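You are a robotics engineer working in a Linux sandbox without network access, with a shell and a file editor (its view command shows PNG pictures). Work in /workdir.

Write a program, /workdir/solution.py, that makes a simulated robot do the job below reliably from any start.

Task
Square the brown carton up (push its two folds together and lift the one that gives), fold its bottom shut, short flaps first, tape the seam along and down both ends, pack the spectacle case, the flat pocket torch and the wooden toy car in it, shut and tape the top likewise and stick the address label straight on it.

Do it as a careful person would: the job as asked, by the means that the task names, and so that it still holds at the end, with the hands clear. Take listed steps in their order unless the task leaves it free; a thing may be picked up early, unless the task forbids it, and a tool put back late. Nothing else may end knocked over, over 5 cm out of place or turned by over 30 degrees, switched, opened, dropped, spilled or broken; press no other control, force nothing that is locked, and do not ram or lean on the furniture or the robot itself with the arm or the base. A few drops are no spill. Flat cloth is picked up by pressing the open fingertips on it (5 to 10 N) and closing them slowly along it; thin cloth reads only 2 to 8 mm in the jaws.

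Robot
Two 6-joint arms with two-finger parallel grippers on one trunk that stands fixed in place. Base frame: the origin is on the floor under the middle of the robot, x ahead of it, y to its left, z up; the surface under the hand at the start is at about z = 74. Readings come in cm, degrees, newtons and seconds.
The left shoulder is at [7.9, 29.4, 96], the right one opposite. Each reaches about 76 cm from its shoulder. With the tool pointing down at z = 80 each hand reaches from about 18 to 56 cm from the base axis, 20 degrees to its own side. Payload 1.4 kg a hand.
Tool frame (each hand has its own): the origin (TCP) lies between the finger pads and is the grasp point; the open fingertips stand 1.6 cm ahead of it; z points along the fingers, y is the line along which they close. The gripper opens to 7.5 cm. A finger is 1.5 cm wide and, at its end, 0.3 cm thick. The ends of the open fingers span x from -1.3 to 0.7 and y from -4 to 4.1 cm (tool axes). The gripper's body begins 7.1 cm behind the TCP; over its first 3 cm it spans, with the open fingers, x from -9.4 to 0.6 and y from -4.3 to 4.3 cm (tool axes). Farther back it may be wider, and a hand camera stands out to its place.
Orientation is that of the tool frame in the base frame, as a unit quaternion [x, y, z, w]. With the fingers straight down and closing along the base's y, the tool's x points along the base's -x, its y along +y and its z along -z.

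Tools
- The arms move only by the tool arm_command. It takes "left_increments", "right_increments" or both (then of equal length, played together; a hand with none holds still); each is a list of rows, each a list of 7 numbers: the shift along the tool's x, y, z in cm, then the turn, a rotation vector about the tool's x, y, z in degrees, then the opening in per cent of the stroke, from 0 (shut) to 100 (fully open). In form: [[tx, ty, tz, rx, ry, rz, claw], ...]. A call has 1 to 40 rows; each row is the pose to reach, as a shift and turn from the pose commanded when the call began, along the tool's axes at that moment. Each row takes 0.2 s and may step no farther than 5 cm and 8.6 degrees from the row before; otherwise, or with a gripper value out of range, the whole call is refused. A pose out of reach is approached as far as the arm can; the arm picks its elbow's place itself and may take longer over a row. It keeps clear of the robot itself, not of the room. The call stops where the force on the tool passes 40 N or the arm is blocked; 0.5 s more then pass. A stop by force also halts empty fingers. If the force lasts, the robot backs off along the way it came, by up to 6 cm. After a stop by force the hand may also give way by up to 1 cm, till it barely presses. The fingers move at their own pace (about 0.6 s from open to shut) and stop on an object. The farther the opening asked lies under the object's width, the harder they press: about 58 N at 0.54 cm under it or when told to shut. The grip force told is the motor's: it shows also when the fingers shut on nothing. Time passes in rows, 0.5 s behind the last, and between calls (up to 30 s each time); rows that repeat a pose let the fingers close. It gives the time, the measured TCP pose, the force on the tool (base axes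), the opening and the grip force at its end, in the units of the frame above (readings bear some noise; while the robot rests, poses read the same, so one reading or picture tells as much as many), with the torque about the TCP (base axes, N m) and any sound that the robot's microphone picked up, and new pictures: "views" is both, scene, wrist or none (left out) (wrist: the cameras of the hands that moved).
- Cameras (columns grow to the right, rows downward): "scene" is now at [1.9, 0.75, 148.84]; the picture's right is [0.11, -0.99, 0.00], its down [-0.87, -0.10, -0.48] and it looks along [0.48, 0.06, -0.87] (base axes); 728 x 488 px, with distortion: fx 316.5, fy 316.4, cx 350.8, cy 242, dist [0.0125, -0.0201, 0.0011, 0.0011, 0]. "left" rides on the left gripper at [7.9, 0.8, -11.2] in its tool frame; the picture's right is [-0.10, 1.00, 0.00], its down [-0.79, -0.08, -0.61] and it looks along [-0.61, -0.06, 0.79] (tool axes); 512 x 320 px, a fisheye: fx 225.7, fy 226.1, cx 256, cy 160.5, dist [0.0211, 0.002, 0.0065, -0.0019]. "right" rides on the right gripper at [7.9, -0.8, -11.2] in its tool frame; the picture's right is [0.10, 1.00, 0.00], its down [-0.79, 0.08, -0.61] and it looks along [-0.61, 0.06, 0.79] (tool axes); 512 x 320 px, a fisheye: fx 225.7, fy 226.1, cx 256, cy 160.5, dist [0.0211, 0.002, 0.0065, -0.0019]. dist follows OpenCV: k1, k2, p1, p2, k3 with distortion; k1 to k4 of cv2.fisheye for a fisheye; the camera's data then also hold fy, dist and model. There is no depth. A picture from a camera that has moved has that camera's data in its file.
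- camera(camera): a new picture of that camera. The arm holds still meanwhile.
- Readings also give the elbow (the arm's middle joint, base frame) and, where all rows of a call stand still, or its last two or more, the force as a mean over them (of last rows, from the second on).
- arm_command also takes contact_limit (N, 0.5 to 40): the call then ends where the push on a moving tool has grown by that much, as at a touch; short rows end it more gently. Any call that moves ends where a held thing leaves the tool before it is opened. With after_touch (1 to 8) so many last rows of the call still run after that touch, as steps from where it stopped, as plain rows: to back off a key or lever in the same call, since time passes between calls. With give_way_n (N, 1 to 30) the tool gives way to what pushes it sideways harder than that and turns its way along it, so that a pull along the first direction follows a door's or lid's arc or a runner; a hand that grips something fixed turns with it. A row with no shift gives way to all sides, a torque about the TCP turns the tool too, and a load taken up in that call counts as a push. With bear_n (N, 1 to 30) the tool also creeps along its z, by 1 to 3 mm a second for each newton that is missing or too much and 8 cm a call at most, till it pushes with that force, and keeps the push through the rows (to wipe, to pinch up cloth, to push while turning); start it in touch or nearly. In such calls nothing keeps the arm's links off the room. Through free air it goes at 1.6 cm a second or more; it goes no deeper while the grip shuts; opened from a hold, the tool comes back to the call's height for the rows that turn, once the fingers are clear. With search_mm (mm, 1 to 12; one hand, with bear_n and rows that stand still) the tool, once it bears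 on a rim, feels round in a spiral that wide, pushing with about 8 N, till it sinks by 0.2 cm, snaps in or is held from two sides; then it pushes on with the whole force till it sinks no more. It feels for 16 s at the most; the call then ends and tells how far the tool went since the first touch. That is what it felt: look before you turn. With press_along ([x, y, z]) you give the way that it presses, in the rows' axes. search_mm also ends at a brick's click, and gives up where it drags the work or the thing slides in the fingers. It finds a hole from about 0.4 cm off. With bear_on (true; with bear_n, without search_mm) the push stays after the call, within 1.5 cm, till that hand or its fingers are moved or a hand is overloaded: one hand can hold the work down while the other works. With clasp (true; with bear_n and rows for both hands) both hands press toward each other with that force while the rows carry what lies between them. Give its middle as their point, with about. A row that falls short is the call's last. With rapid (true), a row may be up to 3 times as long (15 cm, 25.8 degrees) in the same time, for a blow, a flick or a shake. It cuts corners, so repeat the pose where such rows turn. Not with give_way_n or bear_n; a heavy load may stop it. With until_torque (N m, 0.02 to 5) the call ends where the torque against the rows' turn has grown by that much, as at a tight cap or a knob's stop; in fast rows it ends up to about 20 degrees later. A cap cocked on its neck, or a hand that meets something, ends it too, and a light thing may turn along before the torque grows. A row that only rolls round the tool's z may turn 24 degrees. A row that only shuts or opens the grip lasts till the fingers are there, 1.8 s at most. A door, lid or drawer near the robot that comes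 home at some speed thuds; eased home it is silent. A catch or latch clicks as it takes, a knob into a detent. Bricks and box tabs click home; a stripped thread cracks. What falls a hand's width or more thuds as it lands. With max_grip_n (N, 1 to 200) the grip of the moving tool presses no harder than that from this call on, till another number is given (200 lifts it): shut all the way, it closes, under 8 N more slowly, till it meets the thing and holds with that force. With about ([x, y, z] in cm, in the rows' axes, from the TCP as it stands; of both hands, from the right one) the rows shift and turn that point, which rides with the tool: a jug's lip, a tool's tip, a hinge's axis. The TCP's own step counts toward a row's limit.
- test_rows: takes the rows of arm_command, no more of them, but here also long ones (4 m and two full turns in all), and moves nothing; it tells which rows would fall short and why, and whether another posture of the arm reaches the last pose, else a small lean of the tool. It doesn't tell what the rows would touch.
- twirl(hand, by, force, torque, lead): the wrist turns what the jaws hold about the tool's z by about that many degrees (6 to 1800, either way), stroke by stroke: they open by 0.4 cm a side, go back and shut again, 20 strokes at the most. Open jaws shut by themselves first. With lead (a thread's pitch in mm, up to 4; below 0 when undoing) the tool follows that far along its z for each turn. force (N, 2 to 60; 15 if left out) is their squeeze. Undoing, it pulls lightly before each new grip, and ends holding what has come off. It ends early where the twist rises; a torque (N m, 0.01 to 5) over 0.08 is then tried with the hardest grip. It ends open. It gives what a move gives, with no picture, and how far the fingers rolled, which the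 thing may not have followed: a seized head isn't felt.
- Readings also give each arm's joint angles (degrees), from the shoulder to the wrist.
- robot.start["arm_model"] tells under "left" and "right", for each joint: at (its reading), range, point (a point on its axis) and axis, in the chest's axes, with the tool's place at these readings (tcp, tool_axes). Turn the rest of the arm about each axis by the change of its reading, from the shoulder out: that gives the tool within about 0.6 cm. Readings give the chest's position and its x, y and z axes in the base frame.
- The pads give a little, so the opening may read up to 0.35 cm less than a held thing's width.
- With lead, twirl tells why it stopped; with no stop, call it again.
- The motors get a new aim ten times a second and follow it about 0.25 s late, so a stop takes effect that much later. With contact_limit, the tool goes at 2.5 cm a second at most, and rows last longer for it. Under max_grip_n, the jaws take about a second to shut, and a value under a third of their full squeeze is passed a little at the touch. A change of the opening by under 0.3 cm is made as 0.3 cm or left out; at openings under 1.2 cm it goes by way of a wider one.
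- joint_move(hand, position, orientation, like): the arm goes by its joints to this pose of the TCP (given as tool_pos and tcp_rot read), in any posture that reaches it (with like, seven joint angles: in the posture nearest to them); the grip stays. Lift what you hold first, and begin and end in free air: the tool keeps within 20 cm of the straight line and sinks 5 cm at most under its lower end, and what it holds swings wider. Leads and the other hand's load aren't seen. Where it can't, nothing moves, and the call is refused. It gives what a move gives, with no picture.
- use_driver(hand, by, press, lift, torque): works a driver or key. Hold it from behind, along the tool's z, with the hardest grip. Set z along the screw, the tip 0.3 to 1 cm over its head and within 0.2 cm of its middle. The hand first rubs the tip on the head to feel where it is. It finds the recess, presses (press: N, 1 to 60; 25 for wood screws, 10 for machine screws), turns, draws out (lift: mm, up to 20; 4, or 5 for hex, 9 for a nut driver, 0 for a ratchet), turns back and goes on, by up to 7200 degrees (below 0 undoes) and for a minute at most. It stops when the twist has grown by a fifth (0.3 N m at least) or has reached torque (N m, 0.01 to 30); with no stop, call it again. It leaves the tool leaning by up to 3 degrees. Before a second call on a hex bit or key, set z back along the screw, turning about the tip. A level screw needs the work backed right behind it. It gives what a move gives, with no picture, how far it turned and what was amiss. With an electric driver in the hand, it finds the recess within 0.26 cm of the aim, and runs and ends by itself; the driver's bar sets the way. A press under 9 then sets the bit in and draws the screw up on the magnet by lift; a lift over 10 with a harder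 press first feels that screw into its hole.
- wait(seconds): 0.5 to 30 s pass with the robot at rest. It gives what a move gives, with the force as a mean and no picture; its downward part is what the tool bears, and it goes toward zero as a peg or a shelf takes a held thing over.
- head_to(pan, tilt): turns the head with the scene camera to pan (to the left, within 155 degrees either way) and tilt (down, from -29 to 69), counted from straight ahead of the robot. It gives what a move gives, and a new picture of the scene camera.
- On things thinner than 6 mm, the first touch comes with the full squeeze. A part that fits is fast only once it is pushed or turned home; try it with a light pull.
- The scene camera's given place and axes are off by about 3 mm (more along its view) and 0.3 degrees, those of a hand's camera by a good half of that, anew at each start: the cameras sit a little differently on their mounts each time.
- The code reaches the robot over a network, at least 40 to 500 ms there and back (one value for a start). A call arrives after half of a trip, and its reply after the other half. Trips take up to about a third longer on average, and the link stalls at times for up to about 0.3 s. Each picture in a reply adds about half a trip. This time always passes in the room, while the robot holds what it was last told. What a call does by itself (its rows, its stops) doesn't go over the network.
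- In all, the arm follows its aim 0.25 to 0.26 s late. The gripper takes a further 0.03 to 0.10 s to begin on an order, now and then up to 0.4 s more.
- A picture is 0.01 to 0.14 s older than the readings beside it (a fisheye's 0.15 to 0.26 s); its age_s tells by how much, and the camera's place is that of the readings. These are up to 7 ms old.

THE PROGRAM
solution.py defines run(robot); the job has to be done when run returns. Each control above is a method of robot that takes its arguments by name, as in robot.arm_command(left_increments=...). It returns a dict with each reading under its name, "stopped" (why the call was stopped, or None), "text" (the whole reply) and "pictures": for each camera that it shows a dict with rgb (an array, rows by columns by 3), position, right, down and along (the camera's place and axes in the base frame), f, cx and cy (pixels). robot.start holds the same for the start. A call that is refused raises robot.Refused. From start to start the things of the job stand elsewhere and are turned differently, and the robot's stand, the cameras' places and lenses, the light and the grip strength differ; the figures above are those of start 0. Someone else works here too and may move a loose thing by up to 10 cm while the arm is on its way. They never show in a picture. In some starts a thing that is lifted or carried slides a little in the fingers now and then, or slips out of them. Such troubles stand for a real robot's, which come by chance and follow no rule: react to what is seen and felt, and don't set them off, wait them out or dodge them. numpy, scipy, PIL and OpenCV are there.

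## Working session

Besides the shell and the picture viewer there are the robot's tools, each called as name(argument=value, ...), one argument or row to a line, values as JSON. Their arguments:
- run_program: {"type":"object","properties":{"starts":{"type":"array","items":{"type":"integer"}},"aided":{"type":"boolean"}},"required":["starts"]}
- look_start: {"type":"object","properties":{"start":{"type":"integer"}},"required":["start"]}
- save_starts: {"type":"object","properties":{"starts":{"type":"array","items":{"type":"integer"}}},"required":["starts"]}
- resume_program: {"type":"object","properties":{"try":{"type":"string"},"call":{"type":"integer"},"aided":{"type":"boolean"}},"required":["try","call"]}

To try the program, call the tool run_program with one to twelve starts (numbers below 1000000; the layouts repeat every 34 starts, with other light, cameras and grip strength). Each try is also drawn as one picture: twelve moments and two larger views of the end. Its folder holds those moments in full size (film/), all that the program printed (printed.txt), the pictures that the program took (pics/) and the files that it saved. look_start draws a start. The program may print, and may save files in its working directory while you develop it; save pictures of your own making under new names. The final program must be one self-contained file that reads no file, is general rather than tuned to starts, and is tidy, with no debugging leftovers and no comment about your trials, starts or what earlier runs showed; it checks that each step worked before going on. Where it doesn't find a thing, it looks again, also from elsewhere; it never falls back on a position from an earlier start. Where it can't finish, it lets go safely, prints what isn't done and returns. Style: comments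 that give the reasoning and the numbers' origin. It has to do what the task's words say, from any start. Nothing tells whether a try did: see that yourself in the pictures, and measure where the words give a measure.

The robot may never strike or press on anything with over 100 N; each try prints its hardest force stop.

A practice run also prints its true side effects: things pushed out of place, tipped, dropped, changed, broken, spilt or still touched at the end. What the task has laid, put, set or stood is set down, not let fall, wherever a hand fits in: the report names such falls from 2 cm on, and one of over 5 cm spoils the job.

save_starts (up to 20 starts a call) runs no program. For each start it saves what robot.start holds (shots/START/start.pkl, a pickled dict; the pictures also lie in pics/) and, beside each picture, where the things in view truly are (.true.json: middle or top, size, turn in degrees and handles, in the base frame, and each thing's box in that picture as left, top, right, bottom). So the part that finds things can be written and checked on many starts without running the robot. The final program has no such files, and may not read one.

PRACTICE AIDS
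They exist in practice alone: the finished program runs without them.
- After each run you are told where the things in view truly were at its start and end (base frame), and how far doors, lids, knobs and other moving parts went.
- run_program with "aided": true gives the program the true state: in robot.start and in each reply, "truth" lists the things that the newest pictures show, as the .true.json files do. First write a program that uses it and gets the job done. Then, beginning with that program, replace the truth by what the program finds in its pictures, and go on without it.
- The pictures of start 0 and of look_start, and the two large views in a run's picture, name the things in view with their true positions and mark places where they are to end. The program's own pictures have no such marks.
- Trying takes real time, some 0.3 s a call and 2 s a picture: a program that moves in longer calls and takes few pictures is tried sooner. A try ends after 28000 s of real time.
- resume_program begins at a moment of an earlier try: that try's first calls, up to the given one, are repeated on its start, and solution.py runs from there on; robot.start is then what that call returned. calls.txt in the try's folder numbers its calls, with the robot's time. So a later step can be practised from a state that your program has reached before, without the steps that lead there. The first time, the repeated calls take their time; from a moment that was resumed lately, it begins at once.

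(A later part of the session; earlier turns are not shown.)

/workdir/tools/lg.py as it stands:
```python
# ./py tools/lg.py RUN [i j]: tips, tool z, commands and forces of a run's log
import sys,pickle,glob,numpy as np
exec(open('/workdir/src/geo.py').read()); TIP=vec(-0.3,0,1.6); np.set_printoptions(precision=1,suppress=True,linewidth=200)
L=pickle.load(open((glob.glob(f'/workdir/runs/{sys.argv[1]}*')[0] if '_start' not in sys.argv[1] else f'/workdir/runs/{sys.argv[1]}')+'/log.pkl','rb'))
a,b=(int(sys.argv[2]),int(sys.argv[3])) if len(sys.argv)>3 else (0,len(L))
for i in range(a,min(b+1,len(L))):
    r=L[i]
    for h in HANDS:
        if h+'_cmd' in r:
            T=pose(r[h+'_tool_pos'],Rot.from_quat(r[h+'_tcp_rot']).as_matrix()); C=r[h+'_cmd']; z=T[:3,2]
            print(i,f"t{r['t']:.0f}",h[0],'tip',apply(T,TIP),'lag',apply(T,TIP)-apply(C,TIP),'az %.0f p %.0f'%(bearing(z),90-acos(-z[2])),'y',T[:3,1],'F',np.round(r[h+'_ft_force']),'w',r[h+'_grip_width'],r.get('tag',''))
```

```bash
cd /workdir && ./build e40 && cp solution.py /tmp/sol_bg.py && (LIM=0 nohup ./py tools/dry_bg.py -h > /tmp/dry_all.txt 2>&1 &) ; wc -l src/*.py | tail -70 | grep -v " src/e[0-9]"
```

```text
   341 src/arms.py
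    38 src/base0.py
   138 src/dbg.py
   135 src/dev.py
   236 src/geo.py
     9 src/head.py
   177 src/model.py
   263 src/see.py
   188 src/steps1.py
   257 src/steps2.py
   572 src/steps3.py
   451 src/steps4.py
   215 src/steps5.py
   158 src/steps6.py
    82 src/steps7.py
    34 src/x.py
  4479 total
```

```bash
cd /workdir && cat src/steps2.py
```

```text
# ---------------------------------------------------------------- loose things
HOVER = 4.5  # the finger ends then pass 2 cm over the tallest of the goods


def good_grip(end, lean, along=0.0, side=0.0):
    """The hand across a thing's width, leaning toward one end, with the finger ends 1.1 cm over the table."""
    R = rot(X, side) @ frame(vec(end * sin(lean), 0, -cos(lean)), x=-end * X)
    return pose([-end * along, 0, 1.1 + 1.6 * cos(lean) + 0.6 * sin(abs(lean)) + 2 * sin(abs(side))], R)


def gun_grip(lean, along, flip, side=0.0):
    """The hand on the gun's handle, leaning toward the roller. With flip -1 the camera is on the roller's side."""
    return pose([along, HANDLE_Y, -0.3 + sin(abs(side))], rot(X, side) @ frame(vec(sin(lean), 0, -cos(lean)), y=flip * Y))


# Only with this grip, near the roll and with the camera forward, does the wrist reach all along the seam.
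TAPING_GRIP = gun_grip(20, -19.5, -1)


def come_down(T):
    return [shifted(T, HOVER * Z), T]


def take(job, name, plan, widths, force):
    """Picks a thing up and gives the hand and its grip, which plan(place) chooses.

    The hand's own camera has the last word, as the thing may have been moved and the hand is not quite where it reads.
    """
    fresh = False
    for _ in range(6):
        place = job.places[name]
        hand, grip = plan(place)
        job.opening[hand] = OPEN
        job.travel(hand, come_down(place @ grip)[0])
        if not job.find(name, job.look(hand)) and not fresh:
            job.search(name)
            fresh = True
            continue
        fresh = False
        over, goal = come_down(job.places[name] @ grip)
        planned, margin = (min(solve(hand, T)[1] for T in come_down(low)) for low in (place @ grip, goal))
        if differ(goal, place @ grip, 2.5, 15) or margin < min(4, planned - 3):
            continue
        job.settle({hand: over}, turn=True)
        job.move(hand, job.ahead(hand, goal), step=1.2)
        job.settle({hand: goal}, 0.4)
        job.jaws(hand, 0, max_grip_n=force)
        if widths[0] < job.width(hand) < widths[1]:
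            job.held[hand] = name, grip, job.places[name]
            job.remove(name)
            job.load[hand] = filled(KINDS[name].blocks(inv(grip) @ pose(0 * Z)))
            return hand, grip
        let_go(job, hand)
    raise Failed("cannot get hold of the " + name)


def let_go(job, hand, opening=OPEN, rise=HOVER + 1):
    job.held.pop(hand, None)
    job.load[hand] = job.load[hand][:0]
    job.jaws(hand, opening, max_grip_n=200)
    if rise:
        job.move(hand, shifted(job.aim[hand], rise * Z))


def set_down(job, hand, place=None, grip=None):
    """Lays a held thing at a place, or else back where it was."""
    name, old_grip, old_place = job.held[hand]
    place, grip = old_place if place is None else place, old_grip if grip is None else grip
    over, goal = come_down(place @ grip)
    job.travel(hand, over, step=3, turn=6)
    job.move(hand, shifted(goal, 1.2 * Z), step=1.5)
    job.move(hand, shifted(job.ahead(hand, goal), -0.1 * Z), step=0.6, hold=1)
    let_go(job, hand)
    job.put(name, place)
    job.park(hand)


def again_if_lost(step):
    """Repeats a step with a loose thing if that slipped out of the fingers, once it is found again."""
    def repeated(job, name, *args):
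        for left in range(3, -1, -1):
            try:
                return step(job, name, *args)
            except Slipped:
                if not left or not job.held:
                    raise
                let_go(job, *job.held, rise=2)
                job.search(name)
    return repeated


def good_grips(job, name, place, hand, upright=False):
    """The grips with which a hand can take a good there, the best first, each with its score."""
    found = []
    choices = [(0, 6), [0], [0]] if upright else [(0, 15, 30, 42, 50), np.linspace(0, GOODS[name][1][0] / 2 - 2, 3), (0, -12, 12)]
    for end, lean, along, side in itertools.product((1, -1), *choices):
        grip, cost = good_grip(end, lean, along, side), 0.015 * lean + 0.3 * along + 0.08 * abs(side)
        score = min(2.0, job.rate(hand, come_down(place @ grip), OPEN, [name], floor=-3)) - cost
        if score > -4:
            found.append(Plan(score, hand, grip))
    return sorted(found, key=lambda plan: -plan.score)


def take_good(job, name, plan):
    width = GOODS[name][1][1]
    # The car's body is 1.7 cm narrower than its wheels.
    hand, grip = take(job, name, plan, (width - 2.3, width + 0.7), 35)
    job.move(hand, shifted(job.aim[hand], HOVER * Z), step=1.5)
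    return hand, grip


def out_of_the_way(job, name, place):
    """How far a thing at this place is from the room that the work needs."""
    spheres = filled(KINDS[name].blocks(place))
    free = room(spheres, [bench_room(job)])
    return min(free, apart(spheres, job.reserved) - 1) if len(job.reserved) and free > -9 else free


def lies_clear(job, name, place):
    """The gun's handle may jut out over the table's edge, for the gun rests on its roll."""
    blocks = KINDS[name].blocks(place)
    return job.inside_edge(corners(blocks[0])) > 1.5 and room(filled(blocks), job.others(name)) > 2


def moving_plan(job, name, wanted, pull=0.0):
    """The hand, the grip and the nearest free spot that is wanted(place) for one of the goods.

    With a pull, spots count for less as they lie beyond 43 cm from the right shoulder.
    """
    def cost(i):
        return 0.015 * math.dist(spots[i][:2, 3], start[:2, 3]) + pull * max(0, math.dist(spots[i][:2, 3], BASE["right"][:2]) - 43)

    start, best = job.places[name], Plan(-99.0, None, None)
    spots = [lying(*spot) for spot in itertools.product(range(22, 62, 3), range(-9, 52, 3), range(0, 360, 30))]
    suits = lru_cache(None)(lambda i: lies_clear(job, name, spots[i]) and wanted(spots[i]))
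    for score, hand, grip in sorted((plan for hand in HANDS for plan in good_grips(job, name, start, hand)[:6]),
                                    key=lambda plan: -plan.score):
        if score > best.score + 0.5:
            plan = job.choose(hand, lambda i: solve(hand, spots[i] @ grip)[1] > 3 and suits(i) and come_down(spots[i] @ grip),
                              [range(len(spots))], cost, enough=2.0, opening=OPEN, skip=[name],
                              mates=job.shapes(other(hand), [PARKED[other(hand)]] * 2))
            if min(score, plan.score) > best.score:
                best = Plan(min(score, plan.score), (hand, grip), spots[plan.choice[0]])
    return best


@again_if_lost
def move_good(job, name, *wishes):
    """If something is moved meanwhile, the chosen spot may be taken, and the good goes back where it was."""
    plans = []

    def plan(place):
        plans.append(feasible(moving_plan(job, name, *wishes), "move the " + name, -4))
        job.park(other(plans[-1].choice[0]))
        return plans[-1].choice

    hand, grip = take_good(job, name, plan)
    job.travel(hand, come_down(plans[-1].way @ grip)[0], step=3, turn=6)
    quiet = job.review(job.look())
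    set_down(job, hand, plans[-1].way if quiet else None)
    job.search(*[name] if quiet else [good for good in GOODS if good in job.places])


def gun_at(x, y, yaw):
    """The lying gun whose handle is gripped at (x, y)."""
    return lying(x, y, yaw) @ pose([19.5, -HANDLE_Y, GUN_HALF])


def take_gun(job, plan):
    """The place from which the gun is first taken is its home. The head tells that better than the hand's camera."""
    places = []

    def noted(place):
        places.append(place)
        return "right", plan(place)

    take(job, "tape gun", noted, (1.6, 3.0), 200)
    if job.gun_home is None:
        job.gun_home = places[-1]
    job.move("right", shifted(job.aim["right"], (HOVER + 1) * Z), step=1.5)


@again_if_lost
def move_gun(job, name, goals):
    """Lays the gun at the first of the goals that the hand reaches well, with a grip that suits both places.

    Where the handle lies across the arm's reach, the hand has to lean sideways; the jaws then turn the gun with them.
    """
    plans = []

    def plan(place):
        def way(i, lean, along, flip, first, last):
            return come_down(place @ gun_grip(lean, along, flip, first)) + come_down(goals[i] @ gun_grip(lean, along, flip, last))

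        def cost(i, lean, along, flip, first, last):
            return 0.1 * i + 0.01 * abs(lean - 20) - 0.15 * (along + 21) + 0.06 * (abs(first) + abs(last))

        choices = [range(len(goals)), range(-10, 51, 10), (-21, -24, -26), (1, -1), (0, -9, 9, -18, 18, -28), (0, -8, 8)]
        plans.append(feasible(job.choose("right", way, choices, cost, enough=1.5, opening=OPEN, skip=[name]), "move the tape gun"))
        return gun_grip(*plans[-1].choice[1:5])

    take_gun(job, plan)
    i, lean, along, flip, _, last = plans[-1].choice
    set_down(job, "right", goals[i], gun_grip(lean, along, flip, last))


def gun_ready(job):
    """The spot nearest to the gun, out of the way, where it can be taken with the taping grip."""
    start = (job.places["tape gun"] @ TAPING_GRIP)[:2, 3]

    def way(*place):
        gun = gun_at(*place)
        good = solve("right", gun @ TAPING_GRIP)[1] > 4 and lies_clear(job, "tape gun", gun)
        good = good and out_of_the_way(job, "tape gun", gun) > 1.5
        return good and come_down(gun @ TAPING_GRIP) + come_down(gun @ gun_grip(30, -21, 1))

    return job.choose("right", way, [range(20, 50, 2), range(-78, -44, 2), range(-20, 91, 10)], enough=2.0, opening=OPEN,
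                      cost=lambda x, y, yaw: 0.02 * math.dist((x, y), start) + 0.005 * abs(yaw), skip=["tape gun"])


def room_for_taping_grip(job, gun):
    return job.rate("right", come_down(gun @ TAPING_GRIP), OPEN, ["tape gun"])


def ready_gun(job):
    """Moves the gun out of the way and within reach of the taping grip, unless it lies so."""
    gun = job.places["tape gun"]
    if out_of_the_way(job, "tape gun", gun) < 0 or room_for_taping_grip(job, gun) < 0.6:
        spot = gun_at(*feasible(gun_ready(job), "lay the tape gun ready").choice)
        move_gun(job, "tape gun", [spot])


def make_room(job):
    """Moves aside the loose things that are in the way. Tells whether there were any."""
    names = [name for name in LOOSE if name in job.places and out_of_the_way(job, name, job.places[name]) < 0]
    for name in sorted(names, key=lambda n: -job.places[n][1, 3]):
        if name in GOODS:
            move_good(job, name, lambda place: out_of_the_way(job, name, place) > 2.5)
        else:
            ready_gun(job)
    return bool(names)


def return_gun(job):
    """Lays the gun back where it was, or as near to that as the hand reaches."""
    home, middle = job.gun_home, apply(job.gun_home, GUN_MIDDLE)
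    nearer = -outward("right", pose(middle))
    for tries, leeway in enumerate((2, 3.2, 3.6, 4.2)):
        job.search("tape gun")
        if not differ(job.places["tape gun"] @ pose(GUN_MIDDLE), home @ pose(GUN_MIDDLE), leeway, 5.5 * leeway):
            return
        if tries < 3:
            move_gun(job, "tape gun", [shifted(turned(home, Z, turn, middle), by * nearer)
                                       for by in (0, 1.2, 2.4) for turn in (0, -8, -16)])
    raise Failed("the tape gun is not back in its place")
```

```bash
cd /workdir && ./py tools/lg.py 081_start56 1120 1172 | cut -c1-230
```

```text
1120 t2110 r tip [ 49.7 -26.1  88.7] lag [-0.1 -0.1  0.1] az -60 p 65 y [0.9 0.5 0. ] F [ 0. -0.  0.] w 0.0 
1121 t2111 r tip [ 49.8 -26.   88.4] lag [-0.  -0.1  0.1] az -60 p 65 y [0.9 0.5 0. ] F [1. 1. 0.] w 0.0 
1122 t2112 r tip [ 49.8 -26.   88. ] lag [-0.  -0.1  0.1] az -60 p 65 y [0.9 0.5 0. ] F [-2.  0. -0.] w 0.0 
1123 t2113 r tip [ 49.9 -26.1  87.7] lag [ 0.1 -0.1  0.1] az -60 p 65 y [0.9 0.5 0. ] F [-1.  1.  1.] w 0.0 
1124 t2114 r tip [ 49.8 -26.1  87.3] lag [ 0.  -0.2  0.1] az -60 p 65 y [0.9 0.5 0. ] F [-0. -0.  0.] w 0.0 
1125 t2114 r tip [ 49.8 -26.1  87. ] lag [-0.  -0.1  0.2] az -60 p 65 y [0.9 0.5 0. ] F [ 0. -1.  1.] w 0.0 
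1126 t2115 r tip [ 49.8 -26.1  86.6] lag [-0.1 -0.1  0.1] az -60 p 65 y [0.9 0.5 0. ] F [ 0. -0.  2.] w 0.0 
1127 t2116 r tip [ 49.8 -26.1  86.4] lag [-0.1 -0.2  0.3] az -60 p 65 y [0.9 0.5 0. ] F [ 0. -1.  4.] w 0.0 
1128 t2117 r tip [ 49.7 -26.1  86.2] lag [-0.1 -0.2  0.4] az -60 p 65 y [0.9 0.5 0. ] F [ 0. -0.  8.] w 0.0 
1129 t2118 l tip [ 41.9 -15.2  88.3] lag [0.1 0.1 0.1] az -59 p -5 y [0.2 0.2 1. ] F [-2.  1.  3.] w 1.54 
1129 t2118 r tip [ 49.8 -26.1  86.2] lag [-0.1 -0.2  0.7] az -60 p 65 y [0.9 0.5 0. ] F [-0.  1. 13.] w 0.0 
1130 t2120 l tip [ 39.  -10.7  86.1] lag [ 0.  -0.  -1.6] az -59 p 10 y [0.3 0.  0.9] F [ 1. -1. -2.] w 1.57 
1131 t2121 r tip [ 49.2 -25.6  84.7] lag [0.3 0.1 0.9] az -61 p 67 y [ 0.9  0.5 -0. ] F [-1.  2. 18.] w 0.0 
1133 t2134 r tip [ 49.9 -25.9  91.3] lag [-0.   0.1 -0.2] az -60 p 65 y [0.9 0.5 0. ] F [-1. -1. -2.] w 0.0 
1134 t2137 r tip [  9.5 -54.6 102.4] lag [ 0.1 -0.2  0.1] az -83 p 80 y [ 1.   0.1 -0. ] F [ 1. -1.  2.] w 0.0 
1136 t2140 l tip [ 31.5 -23.   95.2] lag [ 0.6 -0.7  0.3] az -56 p 4 y [0.8 0.5 0.3] F [-2.  5.  5.] w 5.47 
1138 t2142 l tip [ 31.2 -22.8  94.5] lag [-0.3 -1.8  4.2] az -59 p -5 y [0.8 0.5 0.2] F [-2. -3. 12.] w 5.47 
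1139 t2143 l tip [ 31.  -22.8  94.5] lag [-0.5 -1.9  4.2] az -59 p -5 y [0.8 0.5 0.3] F [-3. -0. 12.] w 0.0 
1140 t2145 l tip [ 31.2 -22.6  93.8] lag [-0.2 -1.7  3.5] az -59 p -3 y [0.8 0.5 0.2] F [ 0. -3.  9.] w 5.5 
1141 t2146 l tip [ 31.5 -23.1  94.5] lag [ 0.5 -0.8 -0.4] az -57 p 4 y [0.8 0.5 0.3] F [-1.  3.  4.] w 5.5 
1143 t2147 l tip [ 32.6 -24.1  94.8] lag [ 0.4 -0.8 -0.2] az -60 p 0 y [0.8 0.5 0.3] F [-2.  4.  5.] w 5.5 
1145 t2149 l tip [ 32.5 -23.5  94.7] lag [-0.5 -1.6  3.8] az -64 p -8 y [0.8 0.5 0.3] F [-3. -4. 11.] w 5.5 
1146 t2150 l tip [ 32.5 -23.4  94.2] lag [-0.5 -1.6  3.3] az -64 p -7 y [0.8 0.5 0.3] F [-5.  0. 10.] w 0.0 
1147 t2152 l tip [ 32.9 -23.1  93.2] lag [-0.1 -1.2  2.4] az -63 p -5 y [0.8 0.5 0.3] F [-2. -2.  8.] w 5.5 
1148 t2153 l tip [ 32.8 -23.9  94.1] lag [ 0.6 -0.6 -0.9] az -61 p 1 y [0.8 0.5 0.3] F [-0.  2.  1.] w 5.5 
1152 t2158 l tip [ 34.8 -23.9  94.7] lag [ 0.3 -0.8 -0.3] az -65 p 0 y [0.9 0.4 0.3] F [-3.  3.  4.] w 5.5 
1154 t2160 l tip [ 34.7 -23.3  94.5] lag [-0.6 -1.5  3.5] az -68 p -7 y [0.9 0.4 0.3] F [-4. -4. 11.] w 5.54 
1155 t2162 l tip [ 34.8 -23.1  93.5] lag [-0.6 -1.3  2.5] az -68 p -6 y [0.9 0.4 0.3] F [-3. -1.  8.] w 0.0 
1156 t2164 l tip [ 35.3 -22.7  92.5] lag [-0.  -0.9  1.5] az -66 p -4 y [0.9 0.4 0.3] F [-1. -2.  6.] w 5.44 
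1157 t2165 l tip [ 35.2 -23.4  93.5] lag [ 0.7 -0.3 -1.5] az -65 p 2 y [0.9 0.4 0.3] F [-0.  0. -0.] w 5.44 
1159 t2166 l tip [ 37.7 -22.9  94.5] lag [ 0.5 -0.5 -0.5] az -73 p 0 y [0.9 0.3 0.3] F [-1.  1.  3.] w 5.44 
1161 t2168 l tip [ 37.  -22.8  93.2] lag [-0.9 -1.4  1.9] az -77 p -4 y [0.9 0.2 0.3] F [-5.  1.  8.] w 5.47 
1162 t2169 l tip [ 38.2 -22.   91.3] lag [ 0.3 -0.6  0. ] az -74 p -1 y [0.9 0.3 0.3] F [-0.  1.  5.] w 0.0 
1163 t2171 l tip [ 38.5 -22.   92.1] lag [ 0.6 -0.5  0.9] az -73 p -3 y [0.9 0.3 0.3] F [1. 0. 2.] w 5.54 
1164 t2172 l tip [ 37.2 -21.9  92.7] lag [ 0.   0.5 -2.3] az -73 p -0 y [0.9 0.3 0.3] F [ 2. -2.  1.] w 5.54 
1166 t2173 l tip [ 37.8 -23.   92.8] lag [-0.4  0.3 -2.2] az -71 p 0 y [0.9 0.3 0.3] F [-2.  3.  1.] w 5.54 
1167 t2174 l tip [ 38.2 -23.3  94. ] lag [-0. -0. -1.] az -70 p 2 y [0.9 0.3 0.3] F [ 0.  0. -1.] w 5.54 
1169 t2182 l tip [  9.6  54.3 103.6] lag [ 0.2 -0.1  1.2] az 87 p 79 y [-1.   0.1  0. ] F [ 1.  1. -0.] w 5.54 
1170 t2183 l tip [  9.4  54.2 102.6] lag [ 0.  -0.1  0.2] az 84 p 80 y [-1.   0.1  0. ] F [0. 1. 2.] w 5.54 
```

```bash
cd /workdir && sed -n 1,260p src/steps4.py
```

```text
# ---------------------------------------------------------------- shutting an end
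KEPT = 0.57  # the share of a bend that a crease keeps if it has lasted 10 s


def iron(p, azimuth, steeper=0):
    """Finger ends at p, pointing down so far that the fingers' slanted edge lies level for 11 cm behind them."""
    return pointing(p, 54 + steeper, azimuth, 180)


@again_if_missed
def bend_short_flap(job, k):
    """Takes a short flap by its edge and bends it in as far as the hand fits between the long flaps.

    A push could not begin this: the finger ends slide on the flaps from about 8 degrees on, and the soft tube shears away.
    """
    carton = job.carton

    def way(last, *choice):
        held = [carton.hinge(k, share * last) @ pinch(*choice, reach=7.2) for share in (0, 0.3, 0.55, 0.8, 1)]
        return [shifted(held[0], 4.5 * Z)] + held

    plan = feasible(job.choose("right", way, [(55, 50, 45), (-3, -1.5, 0, 1.5, 3), range(-50, 51, 10), (1, -1)], enough=2.0,
                               opening=[OPEN] * 2 + [0.4] * 4, skip=["carton"], work=[carton.but(shear=90).blocks(held=k)] * 6,
                               cost=lambda last, along, slant, flip: 0.1 * (55 - last) + 0.004 * abs(slant)), "bend a short flap")
    grasp_flap(job, "right", OPEN, plan.way[:2])
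    job.move("right", *plan.way[2:], step=1.2, turn=4)
    job.call("wait", seconds=10)
    job.move("right", *plan.way[4:2:-1], step=1.2, turn=5)
    job.put_carton(carton.folded(k, KEPT * plan.choice[0]))
    off_flap(job, "right", k)


@again_if_missed
def iron_short_flap(job, k, last):
    """Presses straight down on the bent flap's edge, which needs no second hand. Down between the walls, the
    flap squares the tube. The finger ends point to the right flap's crease, so that one can be pressed past level."""
    carton, first = job.carton.but(shear=90), job.carton.upper[k]
    # The flap's angle, how far the finger ends are past its edge and over it, and the force.
    stages = [(first, 3.8, 2.5, 0), (first, 3.8, -0.4, 0), (50, 3.5, -0.4, 3), (70, 2.8, -0.4, 5), (88, 2.2 + k, -0.4, 6)]
    tips = [carton.on_flap(k, angle, FLAP) + past * carton.seam + up * Z for angle, past, up, _ in stages]
    tips.append(carton.on_flap(k, last, 6.2) if k == 0 else tips[-1])

    def way(swing, steeper):
        return [iron(p, bearing(carton.seam) + swing, steeper * share) for p, share in zip(tips, (0, 0, 0, 0, 0.3, 1))]

    plan = feasible(job.choose("right", way, [(0, -8, 8), (5, 10) if k else (12, 18)], opening=0, skip=["carton"],
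                               work=[carton.blocks(held=k)] * 6, cost=lambda swing, _: 0.05 * abs(swing)), "press a short flap")
    arrive(job, "right", 0, plan.way[0])
    job.move("right", *[loaded("right", job.ahead("right", T), (-stage[3] * Z, apply(T, TIP)))
                        for T, stage in zip(plan.way[1:], stages[1:] + stages[-1:])], step=1.2)
    job.call("wait", seconds=10)
    job.move("right", *plan.way[4::-1], step=1.5)
    job.put_carton(carton.folded(k, KEPT * last))


def off_the_end(carton, T):
    """The way out of a pinch on a long flap. The wrist rises, for it is close to its limit and to the robot's stand."""
    return turned(drawn_back(T, 5.5), carton.across, 12, apply(T, -4 * Z))


@again_if_missed
def pinch_long_flap(job, k):
    """Takes a long flap near its left end, with the fingers along its crease."""
    carton, toward = job.carton, (1 if k == 1 else -1)

    def way(along, slant):
        held = [carton.hinge(k, angle) @ pinch(along * toward, -slant * toward, -toward, 6.3) for angle in (carton.upper[k], 30, 62, 78)]
        return [shifted(held[0], 4.5 * carton.hinge(k)[:3, 2]), *held, off_the_end(carton, held[-1])]

    shut = carton.folded(0, 90).folded(2, 90)
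    work = [shut.blocks()] * 2 + [shut.blocks(held=k)] * 2 + [[]] * 2
    plan = feasible(job.choose("left", way, [(9.0, 9.4), (90, 86, 82, 76, 70, 60)], opening=[5, 5, 1, 1, 1, 1], skip=["carton"],
                               work=work, mates=[job.body("right")] * 6, enough=2.0,
                               cost=lambda along, slant: along - 9.0 + (0.2 if k == 1 else 0.05) * (90 - slant)), "take a long flap by its end")
    grasp_flap(job, "left", 5.5, plan.way[:2])


def folding(job, k, *angles):
    """The left hand's poses for these angles of the long flap that it holds."""
    return holding(job, "left", [job.carton.folded(k, angle) for angle in angles], k)


def fold_long_flap(job, k, angle):
    angles = np.linspace(job.carton.upper[k], angle, 2 + int(abs(angle - job.carton.upper[k]) / 8))
    job.move("left", *folding(job, k, *angles[1:]), step=1.2, turn=4)
    job.put_carton(job.carton.folded(k, angle))


def spread_near_flap(job):
    """The right hand bends its flap out of the way and leaves it."""
    *out, back = holding(job, "right", [job.carton.folded(3, SPREAD * share) for share in (0.6, 1, 0.45)])
    job.move("right", *out, step=1.2, turn=5, hold=8)
    job.move("right", back, step=1.2, turn=5)
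    job.put_carton(job.carton.folded(3, 0.45 * SPREAD))
    off_flap(job, "right", 3)


def hold_short_flaps(job):
    """Lays the slanted edge of the right hand's fingers across both short flaps and presses them level.

    Left as they spring back, they would jam the first long flap.
    """
    carton = job.carton
    level = carton.middle + (HEIGHT / 2 - 0.1) * Z

    def way(swing, lean, aside):
        edge = level - aside * carton.across
        forward = heading(bearing(carton.seam) + swing)
        T = turned(iron(edge + 5.6 * forward, bearing(forward)), carton.seam, lean, edge)
        # The left flap stands higher, and the heel of the fingers must not come down in front of its edge.
        return [shifted(T, up * Z - back * forward) for up, back in ((11, 2), (5.5, 2), (3.7, 0), (0, 0))]

    work = [carton.blocks()] + [carton.folded(0, 120).folded(2, 120).folded(1, a).blocks() for a in (0, 0, 20)]
    plan = feasible(job.choose("right", way, [(0, 8, 16, 24), (0, 10, 20), (0, 1, 2, 3)], opening=0, skip=["carton"], work=work,
                               mates=job.shapes("left", folding(job, 1, 32) * 4), cost=lambda swing, lean, aside: 0.02 * (swing + lean)),
                    "hold the short flaps")
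    job.opening["right"] = 0
    job.travel("right", plan.way[0])
    *down, low = [job.ahead("right", T) for T in plan.way[1:]]
    job.move("right", *down, loaded("right", low, (-7 * Z, level)), step=1.2, hold=2)
    return plan.way[0]


def finish_long_flap(job, k):
    """The left hand folds as far as its finger under the flap allows. There the right one takes over and presses the flap
    level for a while. Otherwise it would spring back so far that one hand could not press both long flaps down."""
    fold_long_flap(job, k, 60)
    for angle in range(64, 81, 4):
        lag = job.lag("left")
        fold_long_flap(job, k, angle)
        # Once that finger is caught on the end wall, the hand tips the carton and lags by 1.3 cm more with each step.
        if (job.lag("left") - lag)[2] > 0.45:
            fold_long_flap(job, k, angle - 4)
            break
    eased, carton = *folding(job, k, job.carton.upper[k] - 4), see_again(job)

    def way(along, *slope):
        spots = [carton.on_flap(k, angle, 5.4 / sin(angle)) + along * carton.seam for angle in (72, 90)]
        return [pointing(p, *slope) for p in (spots[0] + 5 * Z, *spots)]

    work = [carton.folded(k, angle).blocks() for angle in (55, 76, 92)]
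    plan = feasible(job.choose("right", way, [(4, 7), (45, 55, 65), range(-60, 91, 30), (0, 180, 90, -90)], opening=0, enough=1.5,
                               skip=["carton"], work=work, mates=[job.body("left")] * 3,
                               cost=lambda along, pitch, azimuth, roll: 0.02 * (65 - pitch) + 0.03 * along), "press a long flap")
    job.opening["right"] = 0
    job.travel("right", plan.way[0])
    on, level = [job.ahead("right", T) for T in plan.way[1:]]
    job.move("right", shifted(on, 2.2 * Z), step=1)
    job.feel(["right"], -Z, 4, 0.35, 3.2)
    job.opening["left"] = 1.6
    # From a flap that is steeper than 75 degrees, which is 1.7 cm over level here, the right hand would push the carton away.
    sink = max(0.3, job.tip("right")[2] - apply(plan.way[2], TIP)[2] - 1.7)
    job.glide([eased], [shifted(job.aim["right"], -sink * Z)], step=0.5, hold=3)
    job.move("left", off_the_end(carton, eased), step=1.2, turn=3)
    job.move("right", loaded("right", level, (-8 * Z, apply(level, TIP))), step=1)
    job.call("wait", seconds=10)
    job.move("right", on, plan.way[0], step=1.2)
    job.put_carton(carton.folded(k, KEPT * 90))
    job.park("right")
    see_again(job)


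def flap_left_up(job):
    """1 if the far long flap stands up, which leaves the dark inside in view. -1 if the near one does, which then
    juts out beyond the carton's end. Else 0."""
    carton, sight = see_again(job), job.look()
    body, card = sight.draw(carton.panels()) > 0, sight.mask("card")
    inside = sight.draw([prism(carton.T @ pose(2.2 * Y), oblong(6.5, 3.4), *[HEIGHT / 2 + CARD] * 2)]) > 0
    inside &= ~sight.behind(job.body("left"), 0.2)
    dark = sight.light < np.percentile(sight.light[card & body], 80) - 1.0
    beyond = sight.draw([apply(carton.hinge(3, 48), [[x, 0, z] for x in (0, LENGTH / 2) for z in (0, FLAP)])]) > 0
    beyond &= ~grown(body, 4) & ~job.printed(sight)
    if TRACE: print("   dark", (dark & inside).sum(), inside.sum(), "jut", (card & beyond).sum(), beyond.sum())
    # The edge of the dark hand may take up 40 of the pixels.
    return 1 if (dark & inside).sum() > 40 + 0.2 * inside.sum() else -int((card & beyond).sum() > 0.4 * beyond.sum())


def seam_gapes(job):
    """A shut seam is a fifth darker than the card at the most."""
    sight = job.look()
    sharp = sight.dark_line(job.carton.T @ pose([5, 0, HEIGHT / 2 + CARD]), 8, 4, sight.mask("card"))[1]
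    if TRACE: print("   gape %.2f" % sharp)
    return sharp > 0.45


@again_if_missed
def press_long_flaps(job):
    """Presses the long flaps down with a finger on each, near their left ends, and stays there.

    If the fingers miss one, they come again more to that side.
    """
    aside = 0.0
    for _ in range(4):
        carton = job.carton
        shut = carton.but(upper=None)
        top = carton.middle + (HEIGHT / 2 + CARD) * Z - 7 * carton.seam + aside * carton.across
        plan = feasible(job.choose("left", lambda pitch: [pointing(top + up * Z, pitch, bearing(carton.seam)) for up in (7.5, 0)],
                                   [(25, 35, 45, 55)], cost=lambda pitch: 0.02 * abs(pitch - 38), opening=OPEN, skip=["carton"],
                                   work=[carton.blocks(), shut.blocks()]), "press the long flaps")
        arrive(job, "left", OPEN, plan.way[0])
        job.settle({"left": plan.way[0]}, turn=True)
        low = job.ahead("left", plan.way[1])
        job.move("left", low, loaded("left", low, (-16 * Z, top)), step=1, hold=2)
        # Nearer to the seam the fingers have more lever on the flaps.
        job.opening["left"] = 3.5
        job.move("left", loaded("left", shifted(low, -aside * carton.across), (-14 * Z, top)), hold=4)
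        job.put_carton(shut)
        side = 0 if carton.upper is None else flap_left_up(job)
        if not side and job.tip("left")[2] < top[2] + 1.6 and not (carton.upper and seam_gapes(job)):
            return
        # A finger that has gone between the flaps must not hook them.
        job.jaws("left", 2.2)
        job.move("left", low, plan.way[0], step=1.5)
        job.put_carton(job.carton.but(upper=carton.upper))
        see_again(job)
        aside = aside + 1.1 * side if side else aside / 2
    raise Failed("the long flaps do not go down")


def shut_far_flap(job):
    take_long_flap(job, "right", [job.carton.folded(3, SPREAD), at_bench(job, job.carton, 90)])
    steer(job, "right")
    pinch_long_flap(job, 1)
    spread_near_flap(job)
    steer(job, "left")
    if job.carton.upper[1] > 0:
        fold_long_flap(job, 1, 0)
    above = hold_short_flaps(job)
    fold_long_flap(job, 1, 32)
    job.move("right", above, step=2)
    job.put_carton(job.carton.folded(0, 88).folded(2, 88))
    finish_long_flap(job, 1)


def shut_near_flap(job):
    slide_to(job, job.bench, 3.5, 10)
    job.park("right")
    pinch_long_flap(job, 3)
    steer(job, "left")
    finish_long_flap(job, 3)


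def shut_end(job):
    """Short flaps, then long flaps, as far as they are not folded yet. A flap that has been level rests at 50 degrees."""
    ready_gun(job)
    slide_to(job, job.bench, 2.5, 6)
    job.park("left")
    # The goods leave room for a flap to go 16 degrees past level.
    for k, last in ((0, 106 if job.packed else 115), (2, 88)):
        if job.carton.upper[k] < 20:
            bend_short_flap(job, k)
            see_again(job, 8)
        if job.carton.upper[k] < 48:
            iron_short_flap(job, k, last)
            see_again(job)
    for k, step in ((1, shut_far_flap), (3, shut_near_flap)):
        if job.carton.upper[k] < 48:
            step(job)
```

```bash
cd /workdir && grep -n "#11[0-9][0-9] \|#12[0-2][0-9] " runs/081_start56/printed.txt | sed -n 1,60p | cut -c1-260; ls runs/081_start56/pics | sed -n 1,400p | tr '\n' ' ' | cut -c1-200
```

```text
196:== spread_near_flap #1105 t2081 cpu132
198:== hold_short_flaps #1109 t2092 cpu133
200:#1117 t2104 l [ 41.  -13.9  87.6] e [ 0.1 -0.3  2.6] 5 F [-0.  1.  7.] w 0.26  left hand out of reach, approached as far as the arm can: row 1 (row 1: joint 4 at its end (1 is at the shoulder); short by 0.6 cm and 4.0 d
204:== finish_long_flap #1135 t2137 cpu133
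205:== slide_to #1135 t2137 cpu133
213:#1163 t2171 l [ 38.1 -20.5  91.7] e [ 0.6 -0.6  0.8] 3 F [1. 0. 2.] w 5.54  left hand out of reach, approached as far as the arm can: row 1 (row 1: the arm can't take that pose from this posture; short by 0.0 cm and 
218:   at #1168  ['shut_end:2283', 'shut_near_flap:2263', 'pinch_long_flap:2100', 'grasp_flap:1758', 'arrive:1754']
220:== take_stock #1172 t2183 cpu137
225:== slide_to #1181 t2206 cpu138
226:== slide_to #1182 t2212 cpu138
234:== finish_long_flap #1220 t2279 cpu140
235:== shut_end #1221 t2286 cpu140
000_left.json 000_left.png 000_right.json 000_right.png 000_scene.json 000_scene.png 004_scene.json 004_scene.png 007_right.json 007_right.png 015_scene.json 015_scene.png 024_scene.json 024_scene.png
```

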